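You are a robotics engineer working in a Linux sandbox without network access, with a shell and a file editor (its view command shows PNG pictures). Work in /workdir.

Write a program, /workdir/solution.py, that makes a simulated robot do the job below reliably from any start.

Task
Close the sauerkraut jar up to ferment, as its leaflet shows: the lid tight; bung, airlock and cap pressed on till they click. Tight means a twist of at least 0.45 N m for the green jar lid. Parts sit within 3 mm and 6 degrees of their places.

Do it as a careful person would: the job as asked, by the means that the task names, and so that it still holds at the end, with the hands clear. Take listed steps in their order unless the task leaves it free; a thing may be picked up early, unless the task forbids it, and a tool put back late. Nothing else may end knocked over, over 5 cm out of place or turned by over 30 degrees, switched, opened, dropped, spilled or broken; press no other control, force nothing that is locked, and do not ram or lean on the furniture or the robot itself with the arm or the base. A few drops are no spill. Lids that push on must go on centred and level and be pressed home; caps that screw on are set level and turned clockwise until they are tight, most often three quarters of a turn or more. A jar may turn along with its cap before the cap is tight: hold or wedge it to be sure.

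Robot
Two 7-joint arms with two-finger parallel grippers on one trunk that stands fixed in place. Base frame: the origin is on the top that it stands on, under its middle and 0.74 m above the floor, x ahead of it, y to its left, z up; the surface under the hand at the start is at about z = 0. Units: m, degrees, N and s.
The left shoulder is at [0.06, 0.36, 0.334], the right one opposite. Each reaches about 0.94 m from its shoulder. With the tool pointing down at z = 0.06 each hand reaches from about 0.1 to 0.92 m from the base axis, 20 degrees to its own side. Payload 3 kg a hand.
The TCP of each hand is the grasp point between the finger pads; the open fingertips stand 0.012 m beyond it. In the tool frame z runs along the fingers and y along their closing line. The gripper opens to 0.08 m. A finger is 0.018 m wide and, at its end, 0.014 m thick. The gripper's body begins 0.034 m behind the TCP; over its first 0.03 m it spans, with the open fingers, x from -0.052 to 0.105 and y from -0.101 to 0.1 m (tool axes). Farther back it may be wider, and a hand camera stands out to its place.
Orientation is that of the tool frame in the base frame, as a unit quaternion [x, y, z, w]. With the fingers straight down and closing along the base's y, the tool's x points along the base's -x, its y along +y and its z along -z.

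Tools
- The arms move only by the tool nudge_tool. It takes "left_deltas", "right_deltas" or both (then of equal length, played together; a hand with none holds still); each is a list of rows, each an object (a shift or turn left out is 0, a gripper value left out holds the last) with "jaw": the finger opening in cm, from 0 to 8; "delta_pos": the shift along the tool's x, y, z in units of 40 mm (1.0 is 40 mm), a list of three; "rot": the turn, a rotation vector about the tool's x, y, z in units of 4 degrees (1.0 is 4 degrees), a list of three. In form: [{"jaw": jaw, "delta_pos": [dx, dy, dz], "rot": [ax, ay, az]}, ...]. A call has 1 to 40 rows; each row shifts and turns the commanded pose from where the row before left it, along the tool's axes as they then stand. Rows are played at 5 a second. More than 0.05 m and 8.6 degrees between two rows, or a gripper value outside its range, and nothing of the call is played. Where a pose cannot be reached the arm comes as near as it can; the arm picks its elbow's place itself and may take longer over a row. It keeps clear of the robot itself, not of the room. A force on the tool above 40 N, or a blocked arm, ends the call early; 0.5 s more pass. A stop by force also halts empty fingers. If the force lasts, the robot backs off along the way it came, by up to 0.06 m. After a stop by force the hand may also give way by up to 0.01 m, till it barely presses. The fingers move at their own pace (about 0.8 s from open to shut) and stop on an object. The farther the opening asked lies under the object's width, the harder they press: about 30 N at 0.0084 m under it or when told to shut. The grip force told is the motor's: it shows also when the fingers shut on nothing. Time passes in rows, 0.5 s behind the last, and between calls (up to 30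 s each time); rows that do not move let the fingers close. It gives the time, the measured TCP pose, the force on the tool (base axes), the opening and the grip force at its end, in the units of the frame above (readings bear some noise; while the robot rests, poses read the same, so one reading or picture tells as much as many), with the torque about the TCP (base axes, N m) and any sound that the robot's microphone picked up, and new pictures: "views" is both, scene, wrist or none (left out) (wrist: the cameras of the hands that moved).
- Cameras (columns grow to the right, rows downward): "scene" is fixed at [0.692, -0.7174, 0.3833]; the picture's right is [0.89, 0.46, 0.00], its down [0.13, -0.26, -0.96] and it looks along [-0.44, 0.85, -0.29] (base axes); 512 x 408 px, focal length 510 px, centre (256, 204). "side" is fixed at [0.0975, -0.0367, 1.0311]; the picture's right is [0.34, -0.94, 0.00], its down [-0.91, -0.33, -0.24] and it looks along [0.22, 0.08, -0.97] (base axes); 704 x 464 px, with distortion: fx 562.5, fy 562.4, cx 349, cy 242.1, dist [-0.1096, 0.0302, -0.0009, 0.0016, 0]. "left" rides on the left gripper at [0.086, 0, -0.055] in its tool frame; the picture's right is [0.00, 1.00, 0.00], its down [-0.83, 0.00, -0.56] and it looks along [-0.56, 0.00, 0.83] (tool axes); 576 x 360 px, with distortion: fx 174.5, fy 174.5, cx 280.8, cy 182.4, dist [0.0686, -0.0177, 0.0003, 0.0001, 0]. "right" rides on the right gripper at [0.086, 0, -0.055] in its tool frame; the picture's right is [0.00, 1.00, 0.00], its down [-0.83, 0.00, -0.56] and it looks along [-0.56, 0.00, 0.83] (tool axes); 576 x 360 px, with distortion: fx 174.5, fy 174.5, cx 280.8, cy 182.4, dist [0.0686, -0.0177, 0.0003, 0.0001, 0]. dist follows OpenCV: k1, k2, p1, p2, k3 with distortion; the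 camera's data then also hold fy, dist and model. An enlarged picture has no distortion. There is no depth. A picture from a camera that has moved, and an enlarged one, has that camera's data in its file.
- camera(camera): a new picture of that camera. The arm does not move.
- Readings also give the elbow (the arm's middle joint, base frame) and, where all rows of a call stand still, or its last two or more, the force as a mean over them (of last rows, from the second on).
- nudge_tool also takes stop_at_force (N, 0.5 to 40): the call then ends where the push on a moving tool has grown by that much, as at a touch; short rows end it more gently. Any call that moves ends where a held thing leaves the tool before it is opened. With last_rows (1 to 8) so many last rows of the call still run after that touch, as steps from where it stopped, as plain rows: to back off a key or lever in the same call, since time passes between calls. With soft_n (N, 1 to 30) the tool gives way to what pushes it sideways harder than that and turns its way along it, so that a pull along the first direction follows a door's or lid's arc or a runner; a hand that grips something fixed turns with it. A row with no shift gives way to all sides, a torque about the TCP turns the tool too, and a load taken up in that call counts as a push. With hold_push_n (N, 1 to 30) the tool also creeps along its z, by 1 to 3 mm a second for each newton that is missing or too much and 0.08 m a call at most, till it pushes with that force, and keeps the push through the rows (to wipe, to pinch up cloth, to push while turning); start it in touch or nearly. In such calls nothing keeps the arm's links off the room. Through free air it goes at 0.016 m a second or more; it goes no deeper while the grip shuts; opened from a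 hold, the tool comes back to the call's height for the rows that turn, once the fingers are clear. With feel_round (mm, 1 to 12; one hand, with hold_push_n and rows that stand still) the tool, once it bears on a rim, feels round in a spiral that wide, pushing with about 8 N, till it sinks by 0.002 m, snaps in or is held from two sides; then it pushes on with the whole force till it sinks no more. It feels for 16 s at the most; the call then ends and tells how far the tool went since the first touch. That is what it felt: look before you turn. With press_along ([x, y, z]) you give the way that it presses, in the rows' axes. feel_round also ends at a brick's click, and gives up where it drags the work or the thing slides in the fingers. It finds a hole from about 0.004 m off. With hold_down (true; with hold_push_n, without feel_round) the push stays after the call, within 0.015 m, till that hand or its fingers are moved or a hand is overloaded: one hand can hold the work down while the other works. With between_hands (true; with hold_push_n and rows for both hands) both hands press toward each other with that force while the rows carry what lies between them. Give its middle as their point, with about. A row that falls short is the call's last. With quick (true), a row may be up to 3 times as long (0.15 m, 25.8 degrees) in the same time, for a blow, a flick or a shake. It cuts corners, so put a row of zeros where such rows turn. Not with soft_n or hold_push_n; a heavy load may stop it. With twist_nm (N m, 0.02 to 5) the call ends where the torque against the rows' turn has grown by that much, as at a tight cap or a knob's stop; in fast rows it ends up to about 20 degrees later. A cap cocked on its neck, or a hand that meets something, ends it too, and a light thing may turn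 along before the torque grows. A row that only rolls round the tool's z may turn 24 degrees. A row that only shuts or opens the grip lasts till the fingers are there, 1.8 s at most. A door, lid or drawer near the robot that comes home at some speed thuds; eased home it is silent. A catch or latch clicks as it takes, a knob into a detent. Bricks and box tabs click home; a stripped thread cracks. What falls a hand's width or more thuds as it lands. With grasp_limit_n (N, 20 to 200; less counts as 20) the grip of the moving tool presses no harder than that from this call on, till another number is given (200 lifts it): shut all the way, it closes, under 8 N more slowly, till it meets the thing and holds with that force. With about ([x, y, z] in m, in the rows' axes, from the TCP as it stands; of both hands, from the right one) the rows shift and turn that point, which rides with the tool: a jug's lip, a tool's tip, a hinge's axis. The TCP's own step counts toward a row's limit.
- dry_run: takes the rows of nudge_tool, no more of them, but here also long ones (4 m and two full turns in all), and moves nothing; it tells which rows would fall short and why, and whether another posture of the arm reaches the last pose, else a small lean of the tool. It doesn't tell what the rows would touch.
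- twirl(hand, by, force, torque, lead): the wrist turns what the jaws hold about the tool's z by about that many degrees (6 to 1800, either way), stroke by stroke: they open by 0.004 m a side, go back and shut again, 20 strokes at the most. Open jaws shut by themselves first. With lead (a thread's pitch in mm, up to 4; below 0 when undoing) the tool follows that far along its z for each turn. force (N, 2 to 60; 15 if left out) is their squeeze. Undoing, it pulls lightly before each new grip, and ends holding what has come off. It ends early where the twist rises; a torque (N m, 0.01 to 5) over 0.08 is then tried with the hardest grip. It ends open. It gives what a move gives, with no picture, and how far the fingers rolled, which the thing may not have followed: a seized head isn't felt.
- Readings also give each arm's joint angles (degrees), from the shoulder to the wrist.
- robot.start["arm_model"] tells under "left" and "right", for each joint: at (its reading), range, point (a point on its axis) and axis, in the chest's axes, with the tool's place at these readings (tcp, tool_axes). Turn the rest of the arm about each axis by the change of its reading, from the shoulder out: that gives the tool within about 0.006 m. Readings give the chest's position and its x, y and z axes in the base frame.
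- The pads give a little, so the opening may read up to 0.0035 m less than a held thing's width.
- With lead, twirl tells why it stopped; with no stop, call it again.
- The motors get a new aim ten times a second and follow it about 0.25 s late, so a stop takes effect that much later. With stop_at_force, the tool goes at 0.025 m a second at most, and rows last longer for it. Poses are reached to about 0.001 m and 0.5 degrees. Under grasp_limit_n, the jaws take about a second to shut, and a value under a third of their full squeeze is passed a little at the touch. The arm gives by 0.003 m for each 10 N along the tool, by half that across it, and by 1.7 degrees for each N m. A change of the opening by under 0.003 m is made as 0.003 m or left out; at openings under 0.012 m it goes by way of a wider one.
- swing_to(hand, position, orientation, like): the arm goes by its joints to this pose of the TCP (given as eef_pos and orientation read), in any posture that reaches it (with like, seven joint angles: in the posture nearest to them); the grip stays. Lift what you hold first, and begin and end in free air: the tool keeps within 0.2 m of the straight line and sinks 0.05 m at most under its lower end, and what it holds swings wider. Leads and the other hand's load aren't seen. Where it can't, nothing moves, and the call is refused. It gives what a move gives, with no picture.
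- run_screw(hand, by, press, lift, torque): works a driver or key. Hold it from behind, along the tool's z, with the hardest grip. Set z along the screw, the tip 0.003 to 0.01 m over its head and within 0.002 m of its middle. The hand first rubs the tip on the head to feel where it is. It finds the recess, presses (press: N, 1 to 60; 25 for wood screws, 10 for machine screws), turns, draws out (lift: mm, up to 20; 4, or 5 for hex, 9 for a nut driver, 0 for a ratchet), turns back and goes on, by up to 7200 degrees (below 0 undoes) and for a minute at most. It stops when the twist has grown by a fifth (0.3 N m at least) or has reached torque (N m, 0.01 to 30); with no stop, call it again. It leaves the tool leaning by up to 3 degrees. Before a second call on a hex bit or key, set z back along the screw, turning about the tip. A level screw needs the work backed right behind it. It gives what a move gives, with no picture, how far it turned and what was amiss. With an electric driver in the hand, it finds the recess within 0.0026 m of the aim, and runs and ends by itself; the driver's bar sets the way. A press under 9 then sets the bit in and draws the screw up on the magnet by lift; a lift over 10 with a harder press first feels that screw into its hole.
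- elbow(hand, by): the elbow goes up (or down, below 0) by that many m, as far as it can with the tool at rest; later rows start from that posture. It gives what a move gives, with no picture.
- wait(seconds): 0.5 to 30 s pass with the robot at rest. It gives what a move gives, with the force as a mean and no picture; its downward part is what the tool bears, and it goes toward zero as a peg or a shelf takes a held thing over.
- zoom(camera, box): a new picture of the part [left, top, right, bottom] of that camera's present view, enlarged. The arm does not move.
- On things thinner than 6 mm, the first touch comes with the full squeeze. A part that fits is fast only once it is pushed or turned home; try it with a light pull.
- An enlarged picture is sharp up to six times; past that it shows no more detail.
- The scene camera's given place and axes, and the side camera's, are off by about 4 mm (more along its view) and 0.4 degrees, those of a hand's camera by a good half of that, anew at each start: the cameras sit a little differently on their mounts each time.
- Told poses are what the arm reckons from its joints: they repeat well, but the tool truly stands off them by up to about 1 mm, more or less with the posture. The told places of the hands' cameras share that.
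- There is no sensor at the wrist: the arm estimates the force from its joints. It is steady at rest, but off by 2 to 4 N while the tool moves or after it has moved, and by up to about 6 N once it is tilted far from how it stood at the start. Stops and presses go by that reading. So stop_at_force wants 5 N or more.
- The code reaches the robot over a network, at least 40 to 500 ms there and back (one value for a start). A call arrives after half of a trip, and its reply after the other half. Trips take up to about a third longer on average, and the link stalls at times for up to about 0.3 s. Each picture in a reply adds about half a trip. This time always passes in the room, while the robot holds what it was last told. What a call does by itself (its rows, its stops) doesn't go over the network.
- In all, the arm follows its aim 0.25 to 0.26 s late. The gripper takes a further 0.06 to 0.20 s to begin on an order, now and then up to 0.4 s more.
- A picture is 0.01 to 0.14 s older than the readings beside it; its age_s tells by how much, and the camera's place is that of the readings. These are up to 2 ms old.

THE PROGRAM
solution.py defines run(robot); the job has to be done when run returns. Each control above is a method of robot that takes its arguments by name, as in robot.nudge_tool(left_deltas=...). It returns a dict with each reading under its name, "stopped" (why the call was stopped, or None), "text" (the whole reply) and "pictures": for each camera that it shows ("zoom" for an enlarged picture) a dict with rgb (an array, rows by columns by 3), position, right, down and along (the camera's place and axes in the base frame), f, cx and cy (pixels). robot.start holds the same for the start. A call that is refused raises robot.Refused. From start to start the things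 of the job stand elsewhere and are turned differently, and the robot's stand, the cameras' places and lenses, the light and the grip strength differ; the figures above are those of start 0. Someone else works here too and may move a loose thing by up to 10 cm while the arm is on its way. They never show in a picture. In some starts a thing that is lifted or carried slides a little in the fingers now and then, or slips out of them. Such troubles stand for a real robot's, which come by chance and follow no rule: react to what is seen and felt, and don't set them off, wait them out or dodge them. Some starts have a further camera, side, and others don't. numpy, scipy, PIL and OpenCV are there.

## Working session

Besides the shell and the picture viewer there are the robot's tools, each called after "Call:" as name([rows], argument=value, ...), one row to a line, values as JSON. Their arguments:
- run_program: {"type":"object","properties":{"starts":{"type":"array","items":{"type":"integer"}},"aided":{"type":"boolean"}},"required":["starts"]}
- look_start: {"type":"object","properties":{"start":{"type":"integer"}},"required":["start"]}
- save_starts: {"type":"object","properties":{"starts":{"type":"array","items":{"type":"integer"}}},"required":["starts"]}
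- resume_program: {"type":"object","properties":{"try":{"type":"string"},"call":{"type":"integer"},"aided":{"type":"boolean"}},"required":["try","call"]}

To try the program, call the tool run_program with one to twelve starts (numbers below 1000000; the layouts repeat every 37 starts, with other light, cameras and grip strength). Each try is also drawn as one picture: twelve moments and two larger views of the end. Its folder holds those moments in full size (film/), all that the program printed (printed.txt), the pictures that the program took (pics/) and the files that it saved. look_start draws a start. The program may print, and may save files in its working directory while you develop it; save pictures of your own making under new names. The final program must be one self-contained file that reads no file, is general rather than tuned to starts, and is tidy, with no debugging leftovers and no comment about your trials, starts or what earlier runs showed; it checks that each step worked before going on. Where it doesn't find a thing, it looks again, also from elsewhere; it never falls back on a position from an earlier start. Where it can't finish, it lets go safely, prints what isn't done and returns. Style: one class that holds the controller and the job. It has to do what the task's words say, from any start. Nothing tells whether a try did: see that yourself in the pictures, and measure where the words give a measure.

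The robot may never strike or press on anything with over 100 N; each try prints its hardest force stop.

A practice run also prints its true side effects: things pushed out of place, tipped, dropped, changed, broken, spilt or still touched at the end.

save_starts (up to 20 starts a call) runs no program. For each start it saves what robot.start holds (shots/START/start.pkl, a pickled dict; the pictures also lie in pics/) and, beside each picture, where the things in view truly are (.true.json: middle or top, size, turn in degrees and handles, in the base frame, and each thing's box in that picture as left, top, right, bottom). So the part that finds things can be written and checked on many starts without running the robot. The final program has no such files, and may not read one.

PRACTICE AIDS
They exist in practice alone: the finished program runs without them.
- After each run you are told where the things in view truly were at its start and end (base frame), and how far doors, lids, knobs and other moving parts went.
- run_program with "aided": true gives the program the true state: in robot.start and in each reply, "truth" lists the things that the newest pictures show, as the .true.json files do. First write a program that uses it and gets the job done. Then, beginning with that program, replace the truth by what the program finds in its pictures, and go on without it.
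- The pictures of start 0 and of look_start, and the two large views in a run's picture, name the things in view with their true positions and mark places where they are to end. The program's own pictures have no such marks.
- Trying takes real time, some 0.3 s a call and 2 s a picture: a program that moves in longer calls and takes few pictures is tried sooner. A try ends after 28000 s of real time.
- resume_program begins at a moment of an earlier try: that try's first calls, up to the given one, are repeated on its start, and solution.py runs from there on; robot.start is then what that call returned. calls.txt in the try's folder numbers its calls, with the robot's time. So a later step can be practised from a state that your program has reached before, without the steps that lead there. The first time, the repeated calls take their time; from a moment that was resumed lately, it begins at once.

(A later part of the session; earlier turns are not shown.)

Call:
run_program(starts=[7,10,12,14,15,16,17,18,19,20,22,23], aided=true)

```text
start 7: the program ran to its end; ended at 677 s after 407 calls; force stops 0; side effects: none; picture: runs/072_start7/film.png
truly, at the start (base frame, m): sauerkraut jar middle [0.341, 0.004, 0.059], turned 24.0 degrees; cabbage guard middle [0.26, 0.408, 0.023], turned -10.0 degrees; stoneware weight middle [0.256, 0.263, 0.024], turned 89.0 degrees; jar seal middle [0.433, 0.356, 0.012], turned 123.0 degrees; airlock bell middle [0.397, -0.148, 0.027], turned -90.0 degrees; green jar lid middle [0.363, 0.181, 0.028], turned -98.0 degrees; rubber bung middle [0.332, -0.125, 0.022], turned 76.0 degrees; airlock body middle [0.494, -0.169, 0.018], turned 3.0 degrees; airlock cap middle [0.3, -0.274, 0.014], turned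 -119.0 degrees; fermenting jar leaflet middle [0.618, -0.071, 0.133], turned -96.0 degrees; airlock board middle [0.355, -0.19, 0.017], turned -90.0 degrees; jar parts board middle [0.312, 0.248, 0.005], turned -98.0 degrees
truly, at the end (base frame, m): sauerkraut jar middle [0.34, 0.004, 0.059], turned 24.0 degrees; cabbage guard middle [0.339, 0.003, 0.097], turned -44.0 degrees; stoneware weight middle [0.34, 0.004, 0.098], turned 88.0 degrees; jar seal middle [0.341, 0.004, 0.117], turned 66.0 degrees; airlock bell middle [0.34, 0.004, 0.182], turned -60.0 degrees; green jar lid middle [0.34, 0.004, 0.123], turned 57.0 degrees; rubber bung middle [0.34, 0.004, 0.142], turned 118.0 degrees; airlock body middle [0.34, 0.004, 0.172], turned -157.0 degrees; airlock cap middle [0.34, 0.003, 0.207], turned 78.0 degrees
['the seal is not where it was']

start 10: the program ran to its end; ended at 544 s after 381 calls; force stops 1, the hardest at 40 N; side effects: none; picture: runs/072_start10/film.png
truly, at the start (base frame, m): sauerkraut jar middle [0.302, -0.108, 0.059], turned 122.0 degrees; cabbage guard middle [0.274, 0.188, 0.027], turned -91.0 degrees; stoneware weight middle [0.296, 0.304, 0.015], turned 160.0 degrees; jar seal middle [0.462, 0.195, 0.015], turned 179.0 degrees; airlock bell middle [0.43, -0.249, 0.027], turned -164.0 degrees; green jar lid middle [0.335, 0.061, 0.028], turned -117.0 degrees; rubber bung middle [0.348, -0.221, 0.022], turned -123.0 degrees; airlock body middle [0.373, -0.368, 0.026], turned -130.0 degrees; airlock cap middle [0.297, -0.313, 0.016], turned 88.0 degrees; airlock board middle [0.355, -0.29, 0.017], turned -90.0 degrees; fermenting jar leaflet middle [0.59, -0.167, 0.133], turned -93.0 degrees
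truly, at the end (base frame, m): sauerkraut jar middle [0.302, -0.109, 0.059], turned 119.0 degrees; cabbage guard middle [0.3, -0.108, 0.097], turned -155.0 degrees; stoneware weight middle [0.3, -0.107, 0.098], turned 158.0 degrees; jar seal middle [0.302, -0.109, 0.117], turned 138.0 degrees; airlock bell middle [0.302, -0.109, 0.182], turned -166.0 degrees; green jar lid middle [0.302, -0.109, 0.123], turned 38.0 degrees; rubber bung middle [0.302, -0.109, 0.141], turned -118.0 degrees; airlock body middle [0.302, -0.109, 0.172], turned -17.0 degrees; airlock cap middle [0.302, -0.109, 0.207], turned 110.0 degrees
['the fingers did not close on the guard']

start 12: the program ran to its end; ended at 480 s after 355 calls; force stops 0; side effects: none; picture: runs/072_start12/film.png
truly, at the start (base frame, m): sauerkraut jar middle [0.339, 0.093, 0.059], turned -172.0 degrees; cabbage guard middle [0.258, 0.445, 0.027], turned -177.0 degrees; stoneware weight middle [0.223, 0.28, 0.02], turned 54.0 degrees; jar seal middle [0.467, 0.471, 0.012], turned -43.0 degrees; airlock bell middle [0.421, -0.194, 0.018], turned 72.0 degrees; green jar lid middle [0.417, 0.321, 0.028], turned -180.0 degrees; rubber bung middle [0.33, -0.011, 0.022], turned 26.0 degrees; airlock body middle [0.399, -0.091, 0.027], turned -77.0 degrees; airlock cap middle [0.271, -0.02, 0.012], turned -178.0 degrees; fermenting jar leaflet middle [0.627, 0.033, 0.133], turned -92.0 degrees; airlock board middle [0.355, -0.09, 0.017], turned -90.0 degrees; jar parts board middle [0.366, 0.325, 0.005], turned -91.0 degrees
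truly, at the end (base frame, m): sauerkraut jar middle [0.339, 0.093, 0.059], turned -179.0 degrees; cabbage guard middle [0.339, 0.092, 0.097], turned 92.0 degrees; stoneware weight middle [0.339, 0.092, 0.098], turned 70.0 degrees; jar seal middle [0.34, 0.092, 0.117], turned -78.0 degrees; airlock bell middle [0.339, 0.093, 0.182], turned 148.0 degrees; green jar lid middle [0.339, 0.093, 0.123], turned -42.0 degrees; rubber bung middle [0.339, 0.093, 0.141], turned 46.0 degrees; airlock body middle [0.339, 0.093, 0.172], turned -46.0 degrees; airlock cap middle [0.339, 0.093, 0.207], turned 117.0 degrees
[]

start 14: the program ran to its end; ended at 540 s after 380 calls; force stops 0; side effects: none; picture: runs/072_start14/film.png
truly, at the start (base frame, m): sauerkraut jar middle [0.332, 0.091, 0.059], turned 108.0 degrees; cabbage guard middle [0.232, 0.474, 0.024], turned 176.0 degrees; stoneware weight middle [0.263, 0.308, 0.024], turned 93.0 degrees; jar seal middle [0.456, 0.42, 0.012], turned -29.0 degrees; airlock bell middle [0.227, 0.004, 0.018], turned -52.0 degrees; green jar lid middle [0.373, 0.262, 0.028], turned -93.0 degrees; rubber bung middle [0.268, -0.063, 0.022], turned 6.0 degrees; airlock body middle [0.42, -0.281, 0.018], turned 101.0 degrees; airlock cap middle [0.345, -0.055, 0.016], turned 70.0 degrees; fermenting jar leaflet middle [0.58, 0.117, 0.133], turned -88.0 degrees; jar parts board middle [0.316, 0.325, 0.005], turned -93.0 degrees; airlock board middle [0.305, -0.09, 0.017], turned -90.0 degrees
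truly, at the end (base frame, m): sauerkraut jar middle [0.332, 0.091, 0.059], turned 107.0 degrees; cabbage guard middle [0.332, 0.091, 0.097], turned -110.0 degrees; stoneware weight middle [0.332, 0.091, 0.098], turned 46.0 degrees; jar seal middle [0.332, 0.092, 0.117], turned -96.0 degrees; airlock bell middle [0.332, 0.091, 0.182], turned 5.0 degrees; green jar lid middle [0.332, 0.091, 0.123], turned 65.0 degrees; rubber bung middle [0.332, 0.091, 0.141], turned 49.0 degrees; airlock body middle [0.332, 0.091, 0.172], turned 164.0 degrees; airlock cap middle [0.332, 0.091, 0.207], turned 83.0 degrees
[]

start 15: the program ran to its end; ended at 608 s after 389 calls; force stops 0; side effects: none; picture: runs/072_start15/film.png
truly, at the start (base frame, m): sauerkraut jar middle [0.347, 0.014, 0.059], turned 92.0 degrees; cabbage guard middle [0.255, 0.278, 0.027], turned 151.0 degrees; stoneware weight middle [0.305, 0.163, 0.024], turned -90.0 degrees; jar seal middle [0.46, 0.302, 0.015], turned 85.0 degrees; airlock bell middle [0.306, -0.098, 0.018], turned -109.0 degrees; green jar lid middle [0.43, 0.165, 0.028], turned -90.0 degrees; rubber bung middle [0.375, -0.195, 0.022], turned 24.0 degrees; airlock body middle [0.427, -0.078, 0.018], turned -151.0 degrees; airlock cap middle [0.291, -0.218, 0.016], turned -12.0 degrees; fermenting jar leaflet middle [0.625, 0.052, 0.133], turned -90.0 degrees; airlock board middle [0.363, -0.213, 0.017], turned -77.0 degrees; jar parts board middle [0.37, 0.225, 0.005], turned -90.0 degrees
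truly, at the end (base frame, m): sauerkraut jar middle [0.347, 0.013, 0.059], turned 88.0 degrees; cabbage guard middle [0.349, 0.012, 0.097], turned 167.0 degrees; stoneware weight middle [0.349, 0.013, 0.098], turned -92.0 degrees; jar seal middle [0.348, 0.012, 0.117], turned 8.0 degrees; airlock bell middle [0.346, 0.014, 0.182], turned -133.0 degrees; green jar lid middle [0.347, 0.013, 0.123], turned 60.0 degrees; rubber bung middle [0.347, 0.013, 0.141], turned 113.0 degrees; airlock body middle [0.347, 0.013, 0.172], turned -180.0 degrees; airlock cap middle [0.347, 0.013, 0.207], turned 124.0 degrees
[]

start 16: the program ran to its end; ended at 796 s after 459 calls; force stops 0; side effects: none; picture: runs/072_start16/film.png
truly, at the start (base frame, m): sauerkraut jar middle [0.321, 0.018, 0.059], turned 174.0 degrees; cabbage guard middle [0.214, 0.278, 0.027], turned -13.0 degrees; stoneware weight middle [0.22, 0.167, 0.024], turned -132.0 degrees; jar seal middle [0.422, 0.354, 0.013], turned 77.0 degrees; airlock bell middle [0.397, -0.157, 0.018], turned -135.0 degrees; green jar lid middle [0.379, 0.193, 0.028], turned 49.0 degrees; rubber bung middle [0.321, -0.185, 0.022], turned 60.0 degrees; airlock body middle [0.357, -0.373, 0.018], turned 94.0 degrees; airlock cap middle [0.297, -0.116, 0.014], turned -32.0 degrees; fermenting jar leaflet middle [0.583, 0.021, 0.133], turned -91.0 degrees; airlock board middle [0.294, -0.202, 0.017], turned -83.0 degrees; jar parts board middle [0.326, 0.233, 0.005], turned -84.0 degrees
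truly, at the end (base frame, m): sauerkraut jar middle [0.322, 0.018, 0.059], turned 173.0 degrees; cabbage guard middle [0.323, 0.018, 0.097], turned 19.0 degrees; stoneware weight middle [0.322, 0.018, 0.098], turned 98.0 degrees; jar seal middle [0.322, 0.019, 0.117], turned 36.0 degrees; airlock bell middle [0.323, 0.017, 0.182], turned -105.0 degrees; green jar lid middle [0.322, 0.018, 0.123], turned -163.0 degrees; rubber bung middle [0.322, 0.018, 0.141], turned 56.0 degrees; airlock body middle [0.322, 0.018, 0.172], turned 84.0 degrees; airlock cap middle [0.322, 0.018, 0.207], turned -13.0 degrees
['the weight has slipped out of the fingers', 'the lid has slipped out of the fingers', 'the body finds no seat', 'the body finds no seat', 'the body finds no seat']

start 17: the program ran to its end; ended at 609 s after 362 calls; force stops 1, the hardest at 40 N; side effects: none; picture: runs/072_start17/film.png
truly, at the start (base frame, m): sauerkraut jar middle [0.326, 0.082, 0.059], turned 95.0 degrees; cabbage guard middle [0.236, 0.407, 0.025], turned 42.0 degrees; stoneware weight middle [0.278, 0.29, 0.024], turned -28.0 degrees; jar seal middle [0.424, 0.457, 0.015], turned 117.0 degrees; airlock bell middle [0.286, -0.019, 0.027], turned -48.0 degrees; green jar lid middle [0.426, 0.289, 0.028], turned -93.0 degrees; rubber bung middle [0.262, -0.083, 0.013], turned -98.0 degrees; airlock body middle [0.354, -0.055, 0.027], turned 40.0 degrees; airlock cap middle [0.323, -0.161, 0.016], turned 12.0 degrees; fermenting jar leaflet middle [0.628, 0.211, 0.133], turned -90.0 degrees; jar parts board middle [0.369, 0.352, 0.005], turned -93.0 degrees; airlock board middle [0.355, -0.09, 0.017], turned -90.0 degrees
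truly, at the end (base frame, m): sauerkraut jar middle [0.236, 0.084, 0.059], turned 89.0 degrees; cabbage guard middle [0.237, 0.082, 0.097], turned 16.0 degrees; stoneware weight middle [0.236, 0.082, 0.098], turned -8.0 degrees; jar seal middle [0.236, 0.083, 0.117], turned 91.0 degrees; airlock bell middle [0.236, 0.084, 0.182], turned -34.0 degrees; green jar lid middle [0.236, 0.084, 0.123], turned 35.0 degrees; rubber bung middle [0.236, 0.084, 0.141], turned -46.0 degrees; airlock body middle [0.236, 0.084, 0.172], turned -23.0 degrees; airlock cap middle [0.236, 0.084, 0.207], turned 37.0 degrees
['the jar is not where it was']

start 18: the program ran to its end; ended at 532 s after 384 calls; force stops 0; side effects: none; picture: runs/072_start18/film.png
truly, at the start (base frame, m): sauerkraut jar middle [0.239, 0.053, 0.059], turned 84.0 degrees; cabbage guard middle [0.192, 0.386, 0.027], turned 38.0 degrees; stoneware weight middle [0.214, 0.223, 0.024], turned 132.0 degrees; jar seal middle [0.308, 0.41, 0.015], turned -62.0 degrees; airlock bell middle [0.265, -0.079, 0.027], turned -41.0 degrees; green jar lid middle [0.36, 0.257, 0.028], turned -74.0 degrees; rubber bung middle [0.227, -0.134, 0.022], turned 173.0 degrees; airlock body middle [0.36, -0.133, 0.027], turned 45.0 degrees; airlock cap middle [0.257, -0.183, 0.016], turned -80.0 degrees; fermenting jar leaflet middle [0.572, 0.03, 0.133], turned -93.0 degrees; jar parts board middle [0.285, 0.298, 0.005], turned -74.0 degrees; airlock board middle [0.292, -0.135, 0.017], turned -80.0 degrees
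truly, at the end (base frame, m): sauerkraut jar middle [0.238, 0.052, 0.059], turned 80.0 degrees; cabbage guard middle [0.238, 0.052, 0.097], turned 41.0 degrees; stoneware weight middle [0.238, 0.051, 0.098], turned 158.0 degrees; jar seal middle [0.238, 0.052, 0.117], turned -55.0 degrees; airlock bell middle [0.237, 0.052, 0.182], turned -11.0 degrees; green jar lid middle [0.238, 0.052, 0.123], turned 81.0 degrees; rubber bung middle [0.238, 0.052, 0.141], turned -25.0 degrees; airlock body middle [0.238, 0.052, 0.172], turned 33.0 degrees; airlock cap middle [0.238, 0.052, 0.207], turned 69.0 degrees
[]

start 19: the program ran to its end; ended at 607 s after 393 calls; force stops 1, the hardest at 40 N; side effects: none; picture: runs/072_start19/film.png
truly, at the start (base frame, m): sauerkraut jar middle [0.262, 0.002, 0.059], turned -32.0 degrees; cabbage guard middle [0.2, 0.288, 0.027], turned 78.0 degrees; stoneware weight middle [0.185, 0.165, 0.024], turned 115.0 degrees; jar seal middle [0.36, 0.335, 0.015], turned -65.0 degrees; airlock bell middle [0.275, -0.084, 0.01], turned -5.0 degrees; green jar lid middle [0.359, 0.169, 0.028], turned -91.0 degrees; rubber bung middle [0.383, -0.144, 0.022], turned 61.0 degrees; airlock body middle [0.377, -0.339, 0.018], turned -161.0 degrees; airlock cap middle [0.256, -0.197, 0.016], turned -55.0 degrees; fermenting jar leaflet middle [0.558, 0.045, 0.133], turned -87.0 degrees; airlock board middle [0.305, -0.188, 0.017], turned -91.0 degrees
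truly, at the end (base frame, m): sauerkraut jar middle [0.262, 0.002, 0.059], turned -33.0 degrees; cabbage guard middle [0.262, 0.002, 0.097], turned 109.0 degrees; stoneware weight middle [0.261, 0.002, 0.098], turned 101.0 degrees; jar seal middle [0.261, 0.002, 0.117], turned -76.0 degrees; airlock bell middle [0.262, 0.003, 0.182], turned -4.0 degrees; green jar lid middle [0.262, 0.002, 0.123], turned 57.0 degrees; rubber bung middle [0.262, 0.002, 0.142], turned 75.0 degrees; airlock body middle [0.262, 0.002, 0.172], turned 79.0 degrees; airlock cap middle [0.262, 0.002, 0.207], turned 52.0 degrees
[]

start 20: the program ran to its end; ended at 500 s after 369 calls; force stops 0; side effects: none; picture: runs/072_start20/film.png
truly, at the start (base frame, m): sauerkraut jar middle [0.352, 0.057, 0.059], turned -119.0 degrees; cabbage guard middle [0.296, 0.432, 0.024], turned -88.0 degrees; stoneware weight middle [0.319, 0.229, 0.024], turned -118.0 degrees; jar seal middle [0.475, 0.365, 0.015], turned 92.0 degrees; airlock bell middle [0.257, -0.098, 0.01], turned -90.0 degrees; green jar lid middle [0.43, 0.236, 0.028], turned -87.0 degrees; rubber bung middle [0.432, -0.187, 0.022], turned 149.0 degrees; airlock body middle [0.364, -0.234, 0.024], turned -164.0 degrees; airlock cap middle [0.44, -0.065, 0.012], turned 98.0 degrees; fermenting jar leaflet middle [0.641, 0.028, 0.133], turned -90.0 degrees; jar parts board middle [0.367, 0.293, 0.005], turned -87.0 degrees; airlock board middle [0.355, -0.14, 0.017], turned -90.0 degrees
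truly, at the end (base frame, m): sauerkraut jar middle [0.351, 0.057, 0.059], turned -121.0 degrees; cabbage guard middle [0.352, 0.055, 0.097], turned -22.0 degrees; stoneware weight middle [0.352, 0.055, 0.098], turned 85.0 degrees; jar seal middle [0.351, 0.056, 0.117], turned 39.0 degrees; airlock bell middle [0.351, 0.056, 0.182], turned -114.0 degrees; green jar lid middle [0.351, 0.057, 0.123], turned 41.0 degrees; rubber bung middle [0.351, 0.057, 0.141], turned -158.0 degrees; airlock body middle [0.351, 0.057, 0.172], turned 0.0 degrees; airlock cap middle [0.351, 0.057, 0.207], turned 150.0 degrees
[]

start 22: the program ran to its end; ended at 705 s after 414 calls; force stops 0; side effects: none; picture: runs/072_start22/film.png
truly, at the start (base frame, m): sauerkraut jar middle [0.396, -0.013, 0.059], turned -119.0 degrees; cabbage guard middle [0.238, 0.363, 0.025], turned -164.0 degrees; stoneware weight middle [0.262, 0.208, 0.024], turned 29.0 degrees; jar seal middle [0.466, 0.338, 0.013], turned -35.0 degrees; airlock bell middle [0.324, -0.284, 0.01], turned -4.0 degrees; green jar lid middle [0.4, 0.158, 0.028], turned -99.0 degrees; rubber bung middle [0.352, -0.124, 0.022], turned 177.0 degrees; airlock body middle [0.432, -0.21, 0.026], turned -141.0 degrees; airlock cap middle [0.301, -0.202, 0.016], turned 121.0 degrees; fermenting jar leaflet middle [0.609, 0.023, 0.133], turned -90.0 degrees; airlock board middle [0.354, -0.185, 0.017], turned -89.0 degrees; jar parts board middle [0.35, 0.226, 0.005], turned -99.0 degrees
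truly, at the end (base frame, m): sauerkraut jar middle [0.395, -0.013, 0.059], turned -122.0 degrees; cabbage guard middle [0.396, -0.014, 0.097], turned 60.0 degrees; stoneware weight middle [0.396, -0.013, 0.098], turned -178.0 degrees; jar seal middle [0.395, -0.013, 0.117], turned -97.0 degrees; airlock bell middle [0.395, -0.013, 0.182], turned 176.0 degrees; green jar lid middle [0.395, -0.013, 0.123], turned 43.0 degrees; rubber bung middle [0.395, -0.013, 0.141], turned 178.0 degrees; airlock body middle [0.395, -0.013, 0.172], turned 102.0 degrees; airlock cap middle [0.395, -0.013, 0.207], turned -119.0 degrees
['the fingers met something on their way to the body', 'the fingers met something on their way to the body']

start 23: the program ran to its end; ended at 675 s after 410 calls; force stops 0; side effects: none; picture: runs/072_start23/film.png
truly, at the start (base frame, m): sauerkraut jar middle [0.238, 0.002, 0.059], turned -141.0 degrees; cabbage guard middle [0.213, 0.358, 0.027], turned 171.0 degrees; stoneware weight middle [0.18, 0.164, 0.021], turned -1.0 degrees; jar seal middle [0.379, 0.386, 0.012], turned -164.0 degrees; airlock bell middle [0.338, -0.288, 0.01], turned 177.0 degrees; green jar lid middle [0.391, 0.244, 0.028], turned -119.0 degrees; rubber bung middle [0.212, -0.148, 0.013], turned -179.0 degrees; airlock body middle [0.332, -0.17, 0.027], turned -124.0 degrees; airlock cap middle [0.392, -0.22, 0.013], turned 77.0 degrees; fermenting jar leaflet middle [0.583, -0.011, 0.133], turned -90.0 degrees; airlock board middle [0.305, -0.19, 0.017], turned -90.0 degrees
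truly, at the end (base frame, m): sauerkraut jar middle [0.237, 0.001, 0.059], turned -145.0 degrees; cabbage guard middle [0.236, 0.002, 0.097], turned 162.0 degrees; stoneware weight middle [0.237, 0.002, 0.098], turned 3.0 degrees; jar seal middle [0.238, 0.001, 0.117], turned 150.0 degrees; airlock bell middle [0.237, 0.0, 0.182], turned 17.0 degrees; green jar lid middle [0.237, 0.001, 0.123], turned 14.0 degrees; rubber bung middle [0.237, 0.001, 0.142], turned -32.0 degrees; airlock body middle [0.237, 0.001, 0.172], turned -70.0 degrees; airlock cap middle [0.237, 0.0, 0.207], turned 150.0 degrees
[]
```

```bash
cd /workdir; ./sm 072 230 | grep -v "run down False"
```

```text
## 072_start10
[42 52] !! MOVED guard [0.274, 0.188, 0.027] 0 -> [0.339, 0.17, 0.027] 0
[45 59] * TROUBLE Trouble('the fingers did not close on the guard') 
[96 137]     left {} stopped in row 1 (left hand): the force on the tool passed its limit a [] F [ 1.9 -2.6  1.2] T [0.19, 0.27, -0.01] at [296.  304.2  27.2]
[220 305] * TWIST True 7 28/13/0 14/15/1 52/15/2 32/20/1 71/20/0 60/22/0 85/24/0 z 139.2 jar 121 rel 81
[381 544] FINAL guard [-2  1 97] t0 weight [-2  2 98] t0 seal [  0   0 117] t0 lid [  0   0 123] t0 bung [  0   0 141] t0 body [  0   0 172] t0 bell [  0   0 182] t0 cap [  0   0 207] t0
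## 072_start12
[199 263] * TWIST True 11 13/11/4 27/13/5 7/16/5 23/16/2 41/18/2 50/20/3 31/23/4 39/24/1 52/24/1 62/24/0 73/23/1 z 139.0 jar -178 rel 223
[355 480] FINAL guard [ 0 -1 97] t0 weight [ 0 -1 98] t0 seal [  1  -1 117] t0 lid [  0   0 123] t0 bung [  0   0 141] t0 body [  0   0 172] t0 bell [  0   0 182] t0 cap [  0   0 207] t0
## 072_start14
[43 56]    refused swing_to left [   6.1    1.6  -24.   157.7 -102.6   -6.5  -42.9] it found no way there; nothing moved
[104 142] * centred weight [-0.1  0.   0.9] true [0. 0.] 0
[211 289] * TWIST True 6 38/12/3 33/17/1 46/21/0 66/21/1 65/23/1 84/24/2 z 139.2 jar 108 rel 42
[379 540] FINAL guard [ 0  0 97] t0 weight [ 0  0 98] t0 seal [  0   1 117] t0 lid [  0   0 123] t0 bung [  0   0 141] t0 body [  0   0 172] t0 bell [  0   0 182] t0 cap [  0   0 207] t0
## 072_start15
[199 308] * TWIST True 8 8/13/1 -13/14/2 28/13/2 44/14/0 49/20/2 62/23/3 54/21/0 71/24/1 z 139.5 jar 90 rel 29
[357 562]    refused swing_to right [  5.6   3.3  32.4 139.7  76.1   6.5 -74.1] it found no way there; nothing moved
[388 607] FINAL guard [ 2 -1 97] t0 weight [ 2  0 98] t0 seal [  1  -1 117] t0 lid [  0   0 123] t0 bung [  0   0 141] t0 body [  0   0 172] t0 bell [ -1   1 182] t0 cap [  0   0 207] t0
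## 072_start16
[78 137] * TROUBLE Trouble('the weight has slipped out of the fingers') 
[126 221] * centred weight [-0.2 -0.1  1. ] true [0. 0.] 0
[176 303] * TROUBLE Trouble('the lid has slipped out of the fingers') 
[246 418] * TWIST True 7 15/12/1 23/12/1 38/16/1 52/22/1 66/22/1 65/25/2 58/24/0 z 139.4 jar 174 rel 336
[309 530]    refused swing_to right [-25.7  -2.8  35.5 148.9 131.1   6.8 -89.2] it found no way there; nothing moved
[325 558] * TROUBLE Trouble('the body finds no seat') 
[332 572] * TROUBLE Trouble('the body finds no seat') 
[339 586] * TROUBLE Trouble('the body finds no seat') 
[344 598] !! MOVED body [0.482, -0.283, 0.028] 90 -> [0.482, -0.287, 0.018] 90
[458 796] FINAL guard [ 1  0 97] t0 weight [ 0  0 98] t0 seal [  0   1 117] t0 lid [  0   0 123] t0 bung [  0   0 141] t0 body [  0   0 172] t0 bell [  1  -1 182] t0 cap [  0   0 207] t0
## 072_start17
[35 49] !! MOVED jar [0.326, 0.082, 0.059] 0 -> [0.266, 0.084, 0.059] 0
[36 54] !! MOVED jar [0.266, 0.084, 0.059] 0 -> [0.236, 0.084, 0.059] 0
[43 65] * TROUBLE Trouble('the jar is not where it was') 
[86 150]     left {'stop_at_force': 7} stopped in row 9 (left hand): the force on the tool passed its limit a [] F [ 2.1 -2.3  2.4] T [0.16, 0.36, 0.03] at [275.8 290.5  36.2]
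[211 352] * TWIST True 9 11/10/3 13/9/1 16/10/2 45/13/3 43/16/2 60/20/3 63/24/4 59/25/0 77/27/1 z 138.7 jar 91 rel 55
[362 608] FINAL guard [ 1 -2 97] t0 weight [ 0 -2 98] t0 seal [  0  -1 117] t0 lid [  0   0 123] t0 bung [  0   0 141] t0 body [  0   0 172] t0 bell [  0   0 182] t0 cap [  0   0 207] t0
## 072_start18
[74 96] * centred guard [-0.2 -0.4  0.2] true [0. 0.] 0
[217 297] * TWIST True 8 10/13/3 15/13/3 42/14/3 49/15/2 67/20/1 60/24/3 50/24/1 64/23/1 z 139.0 jar 81 rel 359
[241 338]    refused swing_to right [ 31.5   3.4  31.5 145.7  57.7  15.  -62.9] it found no way there; nothing moved
[350 491]    refused swing_to right [  8.8   1.1  42.8 146.7  92.9   2.6 -56.1] it found no way there; nothing moved
[382 532] FINAL guard [ 0  0 97] t0 weight [ 0 -1 98] t0 seal [  0   0 117] t0 lid [  0   0 123] t0 bung [  0   0 141] t0 body [  0   0 172] t0 bell [ -1   0 182] t0 cap [  0   0 207] t0
## 072_start19
[86 132]     right {} stopped in row 1 (right hand): the force on the tool passed its limit  [] F [ 0.6 -0.1  1.6] T [0.07, 0.12, 0.02] at [260.6   3.1 109.5]
[209 300] * TWIST True 7 19/12/3 25/12/2 40/17/1 42/20/3 55/22/3 71/24/3 80/24/4 z 139.1 jar -32 rel 270
[299 433] * LAY ANEW bell
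[309 481]    refused swing_to right [ -4.3   4.9   9.2 159.  -43.4  10.8  -7.5] it found no way there; nothing moved
[318 497] !! MOVED bell [0.401, -0.38, 0.02] 90 -> [0.39, -0.375, 0.01] 89
[360 565]    refused swing_to right [ 10.2  -4.7  45.6 146.3  80.1   6.1 -53.1] it found no way there; nothing moved
[391 607] FINAL guard [ 0  0 97] t0 weight [-1  0 98] t0 seal [ -1   0 117] t0 lid [  0   0 123] t0 bung [  0   0 142] t0 body [  0   0 172] t0 bell [  0   1 182] t0 cap [  0   0 207] t0
## 072_start20
[46 55]    refused swing_to left [ 14.1   5.5 -21.5 152.5 -97.7  -7.  -46.9] it found no way there; nothing moved
[80 105]    refused swing_to left [  2.7  -2.   35.  147.4  76.1  -1.3 -42.4] it found no way there; nothing moved
[207 266] * TWIST True 7 19/13/2 17/13/2 57/13/2 52/15/1 75/20/1 49/23/1 68/22/1 z 139.6 jar -120 rel 198
[367 500] FINAL guard [ 1 -2 97] t0 weight [ 1 -2 98] t0 seal [  0  -1 117] t0 lid [  0   0 123] t0 bung [  0   0 141] t0 body [  0   0 172] t0 bell [  0  -1 182] t0 cap [  0   0 207] t0
## 072_start22
[84 144]    refused swing_to left [ 14.1   6.7  34.7 141.4  61.5  11.4 -47.9] it found no way there; nothing moved
[214 342] * TWIST True 7 5/13/5 12/14/1 36/14/1 38/17/2 41/22/2 60/22/3 77/24/1 z 139.3 jar -121 rel 195
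[272 438] * TROUBLE Trouble('the fingers met something on their way to the body') 
[284 459] * TROUBLE Trouble('the fingers met something on their way to the body') 
[289 466] * LAY ANEW body
[289 466] * LAY drag body
[294 496] !! MOVED body [0.43, -0.211, 0.026] 90 -> [0.432, -0.224, 0.03] 64
[295 501] !! MOVED body [0.432, -0.224, 0.03] 64 -> [0.429, -0.213, 0.027] 90
[381 657]    refused swing_to right [-10.7  -1.2  51.7 142.2  93.5  -0.3 -63.5] it found no way there; nothing moved
[412 704] FINAL guard [ 1 -1 97] t0 weight [ 1  0 98] t0 seal [  0   0 117] t0 lid [  0   0 123] t0 bung [  0   0 141] t0 body [  0   0 172] t0 bell [  0   0 182] t0 cap [  0   0 207] t0
## 072_start23
[76 114] * centred guard [ 0.4 -1.3  0.2] true [ 0. -1.] 0
[139 227] * centred weight [-0.2  0.5  0.9] true [0. 1.] 0
[246 398] * TWIST True 6 17/11/4 13/10/2 22/9/1 49/12/3 63/18/4 79/19/1 z 139.4 jar -144 rel 201
[269 442]    refused swing_to right [ 16.1   2.7  47.2 151.9  87.8   1.6 -45.4] it found no way there; nothing moved
[409 675] FINAL guard [-1  1 97] t0 weight [ 0  1 98] t0 seal [  1   0 117] t0 lid [  0   0 123] t0 bung [  0   0 142] t1 body [  0   0 172] t1 bell [  0  -1 182] t1 cap [  0  -1 207] t1
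## 072_start7
[99 146] * centred weight [ 0.4 -0.2  0.9] true [0. 0.] 0
[103 151] !! MOVED seal [0.433, 0.356, 0.012] 9 -> [0.468, 0.422, 0.006] 0
[105 155] * TROUBLE Trouble('the seal is not where it was') 
[217 322] * TWIST True 4 21/15/4 66/10/0 63/17/2 76/24/5 z 139.0 jar 24 rel 326
[268 397] * LAY ANEW body
[268 397] * LAY drag body
[279 434] * LAY ANEW body
[279 434] * LAY drag body
[284 459] !! MOVED body [0.491, -0.17, 0.018] 90 -> [0.485, -0.17, 0.018] 90
[290 472] * LAY ANEW body
[290 472] * LAY drag body
[295 496] !! MOVED body [0.485, -0.17, 0.018] 90 -> [0.474, -0.171, 0.018] 90
[377 634]    refused swing_to right [  9.5   2.2   8.4 151.2 -60.9  11.9 -93.2] it found no way there; nothing moved
[406 677] FINAL guard [-1 -1 97] t0 weight [ 0  0 98] t0 seal [  1   0 117] t0 lid [  0   0 123] t0 bung [  0   0 142] t0 body [  0   0 172] t0 bell [  0   0 182] t0 cap [  0  -1 207] t0
```

```bash
cd /workdir; ./lg 072_start7 200 | sed -n '/=== add body/,/=== add bell/p' | head -36; echo; ./lg 072_start16 200 | sed -n '/=== add body/,/=== add bell/p' | head -50
```

```text
[265 394] === add body
[268 397] v64 inspect body OK sup 0.82 fill 0.73 at [ 493.4 -168.2   17.8] tilt 90.7 err [-0.6  0.8 -0.2] 91 0.9s
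[268 397] * LAY ANEW body
[268 397] * LAY drag body
[272 422]     right {'stop_at_force': 5} stopped in row 10  F F [ 0.2 -1.2  0.1] T [0.15, 0.0, -0.04] at [ 505.  -167.5   48.2]
[279 434] v65 inspect body OK sup 0.81 fill 0.77 at [ 490.4 -168.8   18.1] tilt 90.0 err [-0.6  1.2  0.1] 90 0.9s
[279 434] * LAY ANEW body
[279 434] * LAY drag body
[283 459]     right {'stop_at_force': 5} stopped in row 9  F F [-0.3 -3.5  0. ] T [0.17, 0.05, -0.12] at [ 501.8 -168.5   48. ]
[284 459] !! MOVED body [0.491, -0.17, 0.018] 90 -> [0.485, -0.17, 0.018] 90
[290 472] v66 inspect body OK sup 0.84 fill 0.80 at [ 484.2 -169.4   17.9] tilt 90.4 err [-0.8  0.6 -0.1] 90 0.9s
[290 472] * LAY ANEW body
[290 472] * LAY drag body
[294 496]     right {'stop_at_force': 5} stopped in row 11  F F [-1.6 -0.4  0.2] T [0.18, -0.13, -0.23] at [ 495.7 -169.2   47.6]
[295 496] !! MOVED body [0.485, -0.17, 0.018] 90 -> [0.474, -0.171, 0.018] 90
[301 509] v67 inspect body OK sup 0.85 fill 0.81 at [ 473.  -170.4   17.7] tilt 89.8 err [-1.   0.6 -0.3] 90 0.8s
[304 515] v68 check_host bung OK sup 0.85 fill 0.60 at [339.5   3.4 142.1] tilt 0.1 err [-0.5 -0.6  0.1] 1 0.1s
[304 515] take body right tcp [-5.8 -1.5 46. ] tilt -90 open 0.048 [ 54.6  13.2 -29.7 154.6  -8.7   0.4 -56. ]
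[308 520] v69 take body OK sup 0.85 fill 0.83 at [ 472.  -169.2   17.2] tilt 90.0 err [-2.   1.8 -0.8] 90 0.1s
[313 530] held 0.0349 20.1
[318 537] v70 check_load body OK sup 0.92 fill 1.00 at [335.6   7.  221.6] tilt 7.8 err [-1.4 -0.  -1.4] 8 0.3s
[318 537]   in hand moved [0.1 0.  4.8] [ 0.   7.7 -0.1]
[321 545]     right {'stop_at_force': 6} stopped in row 16  F F [ 1.2 -5.7  2.5] T [-0.12, 0.39, -0.26] at [346.7  -3.  182. ]
[321 545] * let go [0.3 0.  0.2]
[327 553] v71 check_host lid OK sup 0.81 fill 0.60 at [340.1   3.8 123.4] tilt 0.0 err [ 0.1 -0.2  0.4] 0 0.1s
[328 553] v72 seen_on_seat body OK sup 0.97 fill 0.60 at [340.3   4.1 172.9] tilt 0.2 err [-0.7  0.1 -0.1] 0 0.1s
[328 553] * off seat body True [0.4 1.4 0.2]
[333 563]     right {}  ['heard: snap'] F [-2.4 -3.2 15.1] T [0.2, 0.04, -0.2] at [339.8   4.2 221. ]
[333 563] * press [-2.4 -3.2 15.1] 0.1
[336 567] now guard [-1 -1 97] t0 weight [ 0  0 98] t0 body [  0  -1 172] t0
[336 567] === add bell

[293 499] === add body
[296 503] v63 inspect body OK sup 0.73 fill 0.71 at [ 382.  -371.    18.1] tilt 90.3 err [25.   2.   0.1] 90 0.8s
[299 510] v64 check_host bung OK sup 0.86 fill 0.60 at [321.8  17.7 143.4] tilt 0.1 err [-0.2 -0.3  1.4] 1 0.1s
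[299 510] take body right tcp [-0. -0. 67.] tilt -90 open 0.048 [ -46.9   20.5   54.5  147.5  138.9  -25.7 -140. ]
[304 519] v65 take body OK sup 0.74 fill 0.72 at [ 383.4 -371.3   17.9] tilt 90.0 err [26.4  1.7 -0.1] 90 0.1s
[309 530] held 0.0353 18.6
[309 530]    refused swing_to right [-25.7  -2.8  35.5 148.9 131.1   6.8 -89.2] it found no way there; nothing moved
[322 550] v66 check_load body OK sup 0.83 fill 1.00 at [320.1  19.2 222. ] tilt 3.2 err [ -0.9   0.2 -24. ] 177 0.3s
[322 550]   in hand moved [-0.7  0.   2.2] [ 0.   3.3 -0. ]
[325 558] * TROUBLE Trouble('the body finds no seat') 
[326 560] === add body
[329 564] v67 check_load body OK sup 0.79 fill 1.00 at [321.5  17.9 222.7] tilt 0.3 err [ -0.5  -0.1 -24.3] 180 0.3s
[329 564]   in hand moved [0.4 0.3 0.2] [-0.   0.1 -0. ]
[332 572] * TROUBLE Trouble('the body finds no seat') 
[333 574] === add body
[336 577] v68 check_load body OK sup 0.83 fill 1.00 at [322.   17.3 222.1] tilt 0.3 err [  0.   -0.7 -24.9] 180 0.3s
[336 577]   in hand moved [-0.2 -0.1 -0. ] [ 0.  -0.1  0. ]
[339 586] * TROUBLE Trouble('the body finds no seat') 
[340 588] === add body
[343 598] * let go [ 401.1 -106.6   90.2]
[344 598] !! MOVED body [0.482, -0.283, 0.028] 90 -> [0.482, -0.287, 0.018] 90
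[349 607] v69 inspect body OK sup 0.77 fill 0.73 at [ 482.2 -286.5   18.6] tilt 89.9 err [0.2 0.5 0.6] 90 0.8s
[352 614] v70 check_host bung OK sup 0.85 fill 0.60 at [322.2  17.6 143.6] tilt 0.2 err [ 0.2 -0.4  1.6] 1 0.1s
[352 614] take body right tcp [ 0.  0. 67.] tilt -90 open 0.048 [  -8.4   12.3   13.7  147.5   -8.5   20.7 -122. ]
[356 621] v71 take body OK sup 0.93 fill 0.78 at [ 482.2 -287.4   18.5] tilt 89.9 err [ 0.2 -0.4  0.5] 90 0.1s
[361 632] held 0.0353 17.6
[366 640] v72 check_load body OK sup 0.87 fill 1.00 at [321.5  18.2 222.4] tilt 0.8 err [-0.5  0.2  1.4] 1 0.3s
[366 640]   in hand moved [-0.1  0.3 -0.9] [ 0.  -0.5  0.3]
[369 647]     right {'stop_at_force': 6} stopped in row 9  F F [ 0.4 -3.3 -1.1] T [-0.05, -0.27, 0.26] at [322.4  17.8 214.9]
[372 651] v73 check_load body OK sup 0.87 fill 1.00 at [322.2  17.3 222. ] tilt 0.6 err [-0.8  0.3  2. ] 1 0.3s
[372 651]   in hand moved [-0.2 -0.4  0.1] [-0.  -0.1  0.3]
[375 659]     right {'stop_at_force': 6} stopped in row 15  F F [ 0.1 -4.4  0.5] T [-0.03, -0.34, 0.29] at [323.   17.8 204.8]
[375 659] * let go [1.1 1.3 0.4]
[382 669] v74 check_host lid OK sup 0.78 fill 0.60 at [322.4  17.5 124. ] tilt 0.1 err [ 0.4 -0.5  1. ] 0 0.1s
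[383 669] v75 seen_on_seat body OK sup 0.95 fill 0.60 at [322.3  16.9 174.2] tilt 0.3 err [ 0.3 -1.1  0.2] 1 0.1s
[383 669] * off seat body True [0.4 2.2 0.1]
[390 682]     right {}  ['heard: snap'] F [-2.4 -0.2 23.3] T [-0.18, 0.2, 0.15] at [322.5  16.9 221.7]
[390 682] * press [-2.4 -0.2 23.3] 0.2
[393 687] now guard [ 0  0 97] t0 weight [ 0  0 98] t0 body [  0   0 172] t0
[393 687] === add bell
```

```bash
cd /workdir; ./lg 072_start22 220 | sed -n '/=== add body/,/=== add bell/p' | head -30; for n in 17 10 19; do echo; ./lg 072_start$n 220 | grep -B4 -A3 "passed its limit"; done
```

```text
[262 420] === add body
[265 424] v60 inspect body OK sup 0.71 fill 0.79 at [ 431.8 -210.1   25. ] tilt 87.7 err [-0.2 -0.1 -1. ] 89 0.9s
[265 424] take body right tcp [-5.3 -2.9 32. ] tilt 60 open 0.040999999999999995 [ 18.3  16.   14.1 137.6 -40.9  60.9 -74. ]
[268 430] v61 take body OK sup 0.75 fill 0.82 at [ 431.9 -210.8   25.7] tilt 88.5 err [-0.1 -0.8 -0.3] 89 0.1s
[271 436]     right {'stop_at_force': 7} stopped in row 4  F F [-0.6  0.4  0. ] T [0.1, -0.05, 0.13] at [ 438.1 -212.8   58.8]
[272 438]     right {'stop_at_force': 7} stopped in row 4  F F [ 0.4 -0.9 -0.8] T [-0.01, 0.02, 0.09] at [ 438.7 -213.    57.7]
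[272 438] * TROUBLE Trouble('the fingers met something on their way to the body') 
[274 441] === add body
[277 444] v62 inspect body OK sup 0.70 fill 0.81 at [ 430.9 -210.3   24.6] tilt 88.1 err [-0.1  0.7 -1.4] 90 1.0s
[277 444] take body right tcp [-5.  -3.3 32. ] tilt 60 open 0.040999999999999995 [ 54.3  16.8 -21.4 138.2 -30.1  56.3 -80. ]
[280 452] v63 take body OK sup 0.76 fill 0.81 at [ 430.7 -211.8   25.6] tilt 89.2 err [-0.3 -0.8 -0.4] 90 0.1s
[283 458]     right {'stop_at_force': 7} stopped in row 4  F F [-0.6 -0.5  0.6] T [0.35, -0.02, 0.25] at [ 436.8 -213.7   59.4]
[284 459]     right {'stop_at_force': 7} stopped in row 3  F F [0.5 0.2 0.5] T [0.19, 0.1, -0.08] at [ 436.8 -213.6   58. ]
[284 459] * TROUBLE Trouble('the fingers met something on their way to the body') 
[286 463] === add body
[289 466] v64 inspect body OK sup 0.71 fill 0.78 at [ 429.9 -211.7   24.7] tilt 88.5 err [-0.1 -0.7 -1.3] 90 0.8s
[289 466] * LAY ANEW body
[289 466] * LAY drag body
[293 496]     right {'stop_at_force': 5} stopped in row 9  F F [1.  1.1 0.6] T [0.15, 0.21, 0.1] at [ 430.3 -200.5   55.5]
[294 496] !! MOVED body [0.43, -0.211, 0.026] 90 -> [0.432, -0.224, 0.03] 64
[295 501] !! MOVED body [0.432, -0.224, 0.03] 64 -> [0.429, -0.213, 0.027] 90
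[300 509] v65 inspect body OK sup 0.67 fill 0.82 at [ 428.7 -212.7   25. ] tilt 88.8 err [-0.3  0.3 -2. ] 90 0.8s
[303 516] v66 check_host bung OK sup 0.88 fill 0.60 at [395.3 -13.7 141.1] tilt 0.1 err [ 0.3 -0.7 -0.9] 0 0.1s
[303 516] take body right tcp [ 0.   0.  70.5] tilt -90 open 0.048 [ 35.9   5.6  -8.7 155.9   6.6  18.4  94. ]
[308 524] v67 take body OK sup 0.88 fill 0.80 at [ 429.5 -213.8   26.1] tilt 89.8 err [ 0.5 -0.8 -0.9] 90 0.1s
[313 535] held 0.0352 18.2
[318 542] v68 check_load body OK sup 0.89 fill 1.00 at [395.7 -13.1 220.2] tilt 1.0 err [ 0.7 -1.1 -0.8] 1 0.3s
[318 542]   in hand moved [ 0.1 -0.3  0.5] [0.  0.1 1. ]
[321 551]     right {'stop_at_force': 6} stopped in row 16  F F [-1.4 -0.7  1.2] T [-0.07, 0.18, 0.32] at [395.8 -13.3 204.5]
[321 551] * let go [0.1 0.4 0.4]

[76 126] === add weight
[80 133] v31 inspect weight OK sup 0.82 fill 0.77 at [276.5 289.6  23.6] tilt 0.2 err [-1.5 -0.4 -0.4] 0 1.0s
[80 133] take weight left tcp [-0.  -0.  25.7] tilt 30 open 0.038 [  19.8   -7.9    3.1  167.2   -9.9   50.2 -188. ]
[83 142] v32 take weight OK sup 0.86 fill 0.70 at [276.5 290.3  23.5] tilt 0.3 err [-1.5  0.3 -0.5] 0 0.1s
[86 150]     left {'stop_at_force': 7} stopped in row 9  hand): the force on the tool passed its limit a F [ 2.1 -2.3  2.4] T [0.16, 0.36, 0.03] at [275.8 290.5  36.2]
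[89 154] held 0.0253 31.9
[93 158] v33 check_load weight OK sup 0.83 fill 1.00 at [236.1  84.5 160.2] tilt 0.5 err [-0.9  0.5  0.2] 1 0.4s
[93 158]   in hand moved [ 0.4 -0.3  0.1] [ 0.1  0.4 -0.1]

[88 121] v34 inspect weight OK sup 0.85 fill 0.67 at [295.5 304.4  14.6] tilt 0.2 err [-0.5  0.4 -0.4] 0 1.0s
[88 121] take weight left tcp [-0.  -0.  25.7] tilt 30 open 0.038 [  15.    -3.6   -3.9  164.2    4.8   49.1 -176. ]
[91 128] v35 take weight OK sup 0.83 fill 0.64 at [295.7 304.5  15. ] tilt 0.3 err [-0.3  0.5  0. ] 0 0.1s
[94 135]     left {'stop_at_force': 7} stopped in row 9  F F [ 0.2 -1.3  1.9] T [0.1, -0.02, -0.03] at [295.6 304.5  27.1]
[96 137]     left {} stopped in row 1  hand): the force on the tool passed its limit a F [ 1.9 -2.6  1.2] T [0.19, 0.27, -0.01] at [296.  304.2  27.2]
[98 139] held 0.0252 26.8
[101 143] v36 check_load weight OK sup 0.74 fill 1.00 at [ 302.5 -107.3  160.4] tilt 0.5 err [0.5 0.7 0.4] 0 0.4s
[101 143]   in hand moved [ 0.7 -0.3 -0.1] [ 0.2  0.1 -0.1]

[81 123] v30 check_load weight OK sup 0.81 fill 1.00 at [262.1   1.8 160.3] tilt 0.2 err [-0.9 -0.2  0.3] 1 0.3s
[81 123]   in hand moved [0.5 0.4 0.4] [ 0.1 -0.1  0. ]
[82 123] v31 check_host guard OK sup 0.81 fill 0.60 at [260.9   2.1  97. ] tilt 0.0 err [-1.1  0.1 -1. ] 0 0.1s
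[85 131] * let go [0.7 1.4 0.3]
[86 132]     right {} stopped in row 1  hand): the force on the tool passed its limit  F [ 0.6 -0.1  1.6] T [0.07, 0.12, 0.02] at [260.6   3.1 109.5]
[92 139] v32 check_host jar OK sup 0.82 fill 0.60 at [261.    2.1  58.3] tilt 0.1 err [-1.   0.1 -0.7] 0 0.2s
[93 139] v33 seen_on_seat weight OK sup 0.87 fill 0.60 at [260.3   2.5  98. ] tilt 0.4 err [-1.7  0.5 -0. ] 0 0.2s
[93 139] * off seat weight True [0.9 0.7 0.3]
```

```bash
cd /workdir; cat ov.py; python ov.py 072_16:63,65,66,69; grep " body " runs/072_start16/log.txt | head -8 | cut -c1-200
```

```text
# ov.py RUN:v[,v..] ... : overlays the recorded (or best) fit
from vis import *
ims=[];L=[]
for a in sys.argv[1:]:
    run,vs=a.split(':')
    for n in vs.split(','):
        o=Off(); f=glob.glob('runs/%s/v%03d.pkl'%(run.replace('_','_start'),int(n)))[0]; d=pickle.load(open(f,'rb')); o.__dict__.update(d['state']); v=o.open(f)
        if 'name' in d:
            b=o.best_fit(v,d['name'],d['guesses'],d['slack']); P,T=o.edges(v,d['name'],b[0])
            off,cl=nearest_edges(v,P,T,2)[2:] if len(P) else (np.zeros(0),)*2
            ims.append(draw(v,P,np.minimum(cl*2,1)*np.exp(-(off/2)**2))); L.append('%s %s %s %s s%.2f f%.2f'%(run,n,d['by'],d['name'],*b[1:]))
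        else: ims.append(draw(v,np.zeros((0,3)))); L.append(run+' '+n)
mont(ims,'m.png',3 if len(ims)>4 else 2,576,358,L)
[17 8] v12 search body OK sup 0.65 fill 0.63 at [ 383.6 -374.5   16.4] tilt 93.3 err [26.6 -1.5 -1.6] 90 0.7s
[296 503] v63 inspect body OK sup 0.73 fill 0.71 at [ 382.  -371.    18.1] tilt 90.3 err [25.   2.   0.1] 90 0.8s
[299 510] take body right tcp [-0. -0. 67.] tilt -90 open 0.048 [ -46.9   20.5   54.5  147.5  138.9  -25.7 -140. ]
[304 519] v65 take body OK sup 0.74 fill 0.72 at [ 383.4 -371.3   17.9] tilt 90.0 err [26.4  1.7 -0.1] 90 0.1s
[322 550] v66 check_load body OK sup 0.83 fill 1.00 at [320.1  19.2 222. ] tilt 3.2 err [ -0.9   0.2 -24. ] 177 0.3s
[325 558] * TROUBLE Trouble('the body finds no seat') 
[329 564] v67 check_load body OK sup 0.79 fill 1.00 at [321.5  17.9 222.7] tilt 0.3 err [ -0.5  -0.1 -24.3] 180 0.3s
[332 572] * TROUBLE Trouble('the body finds no seat') 
```

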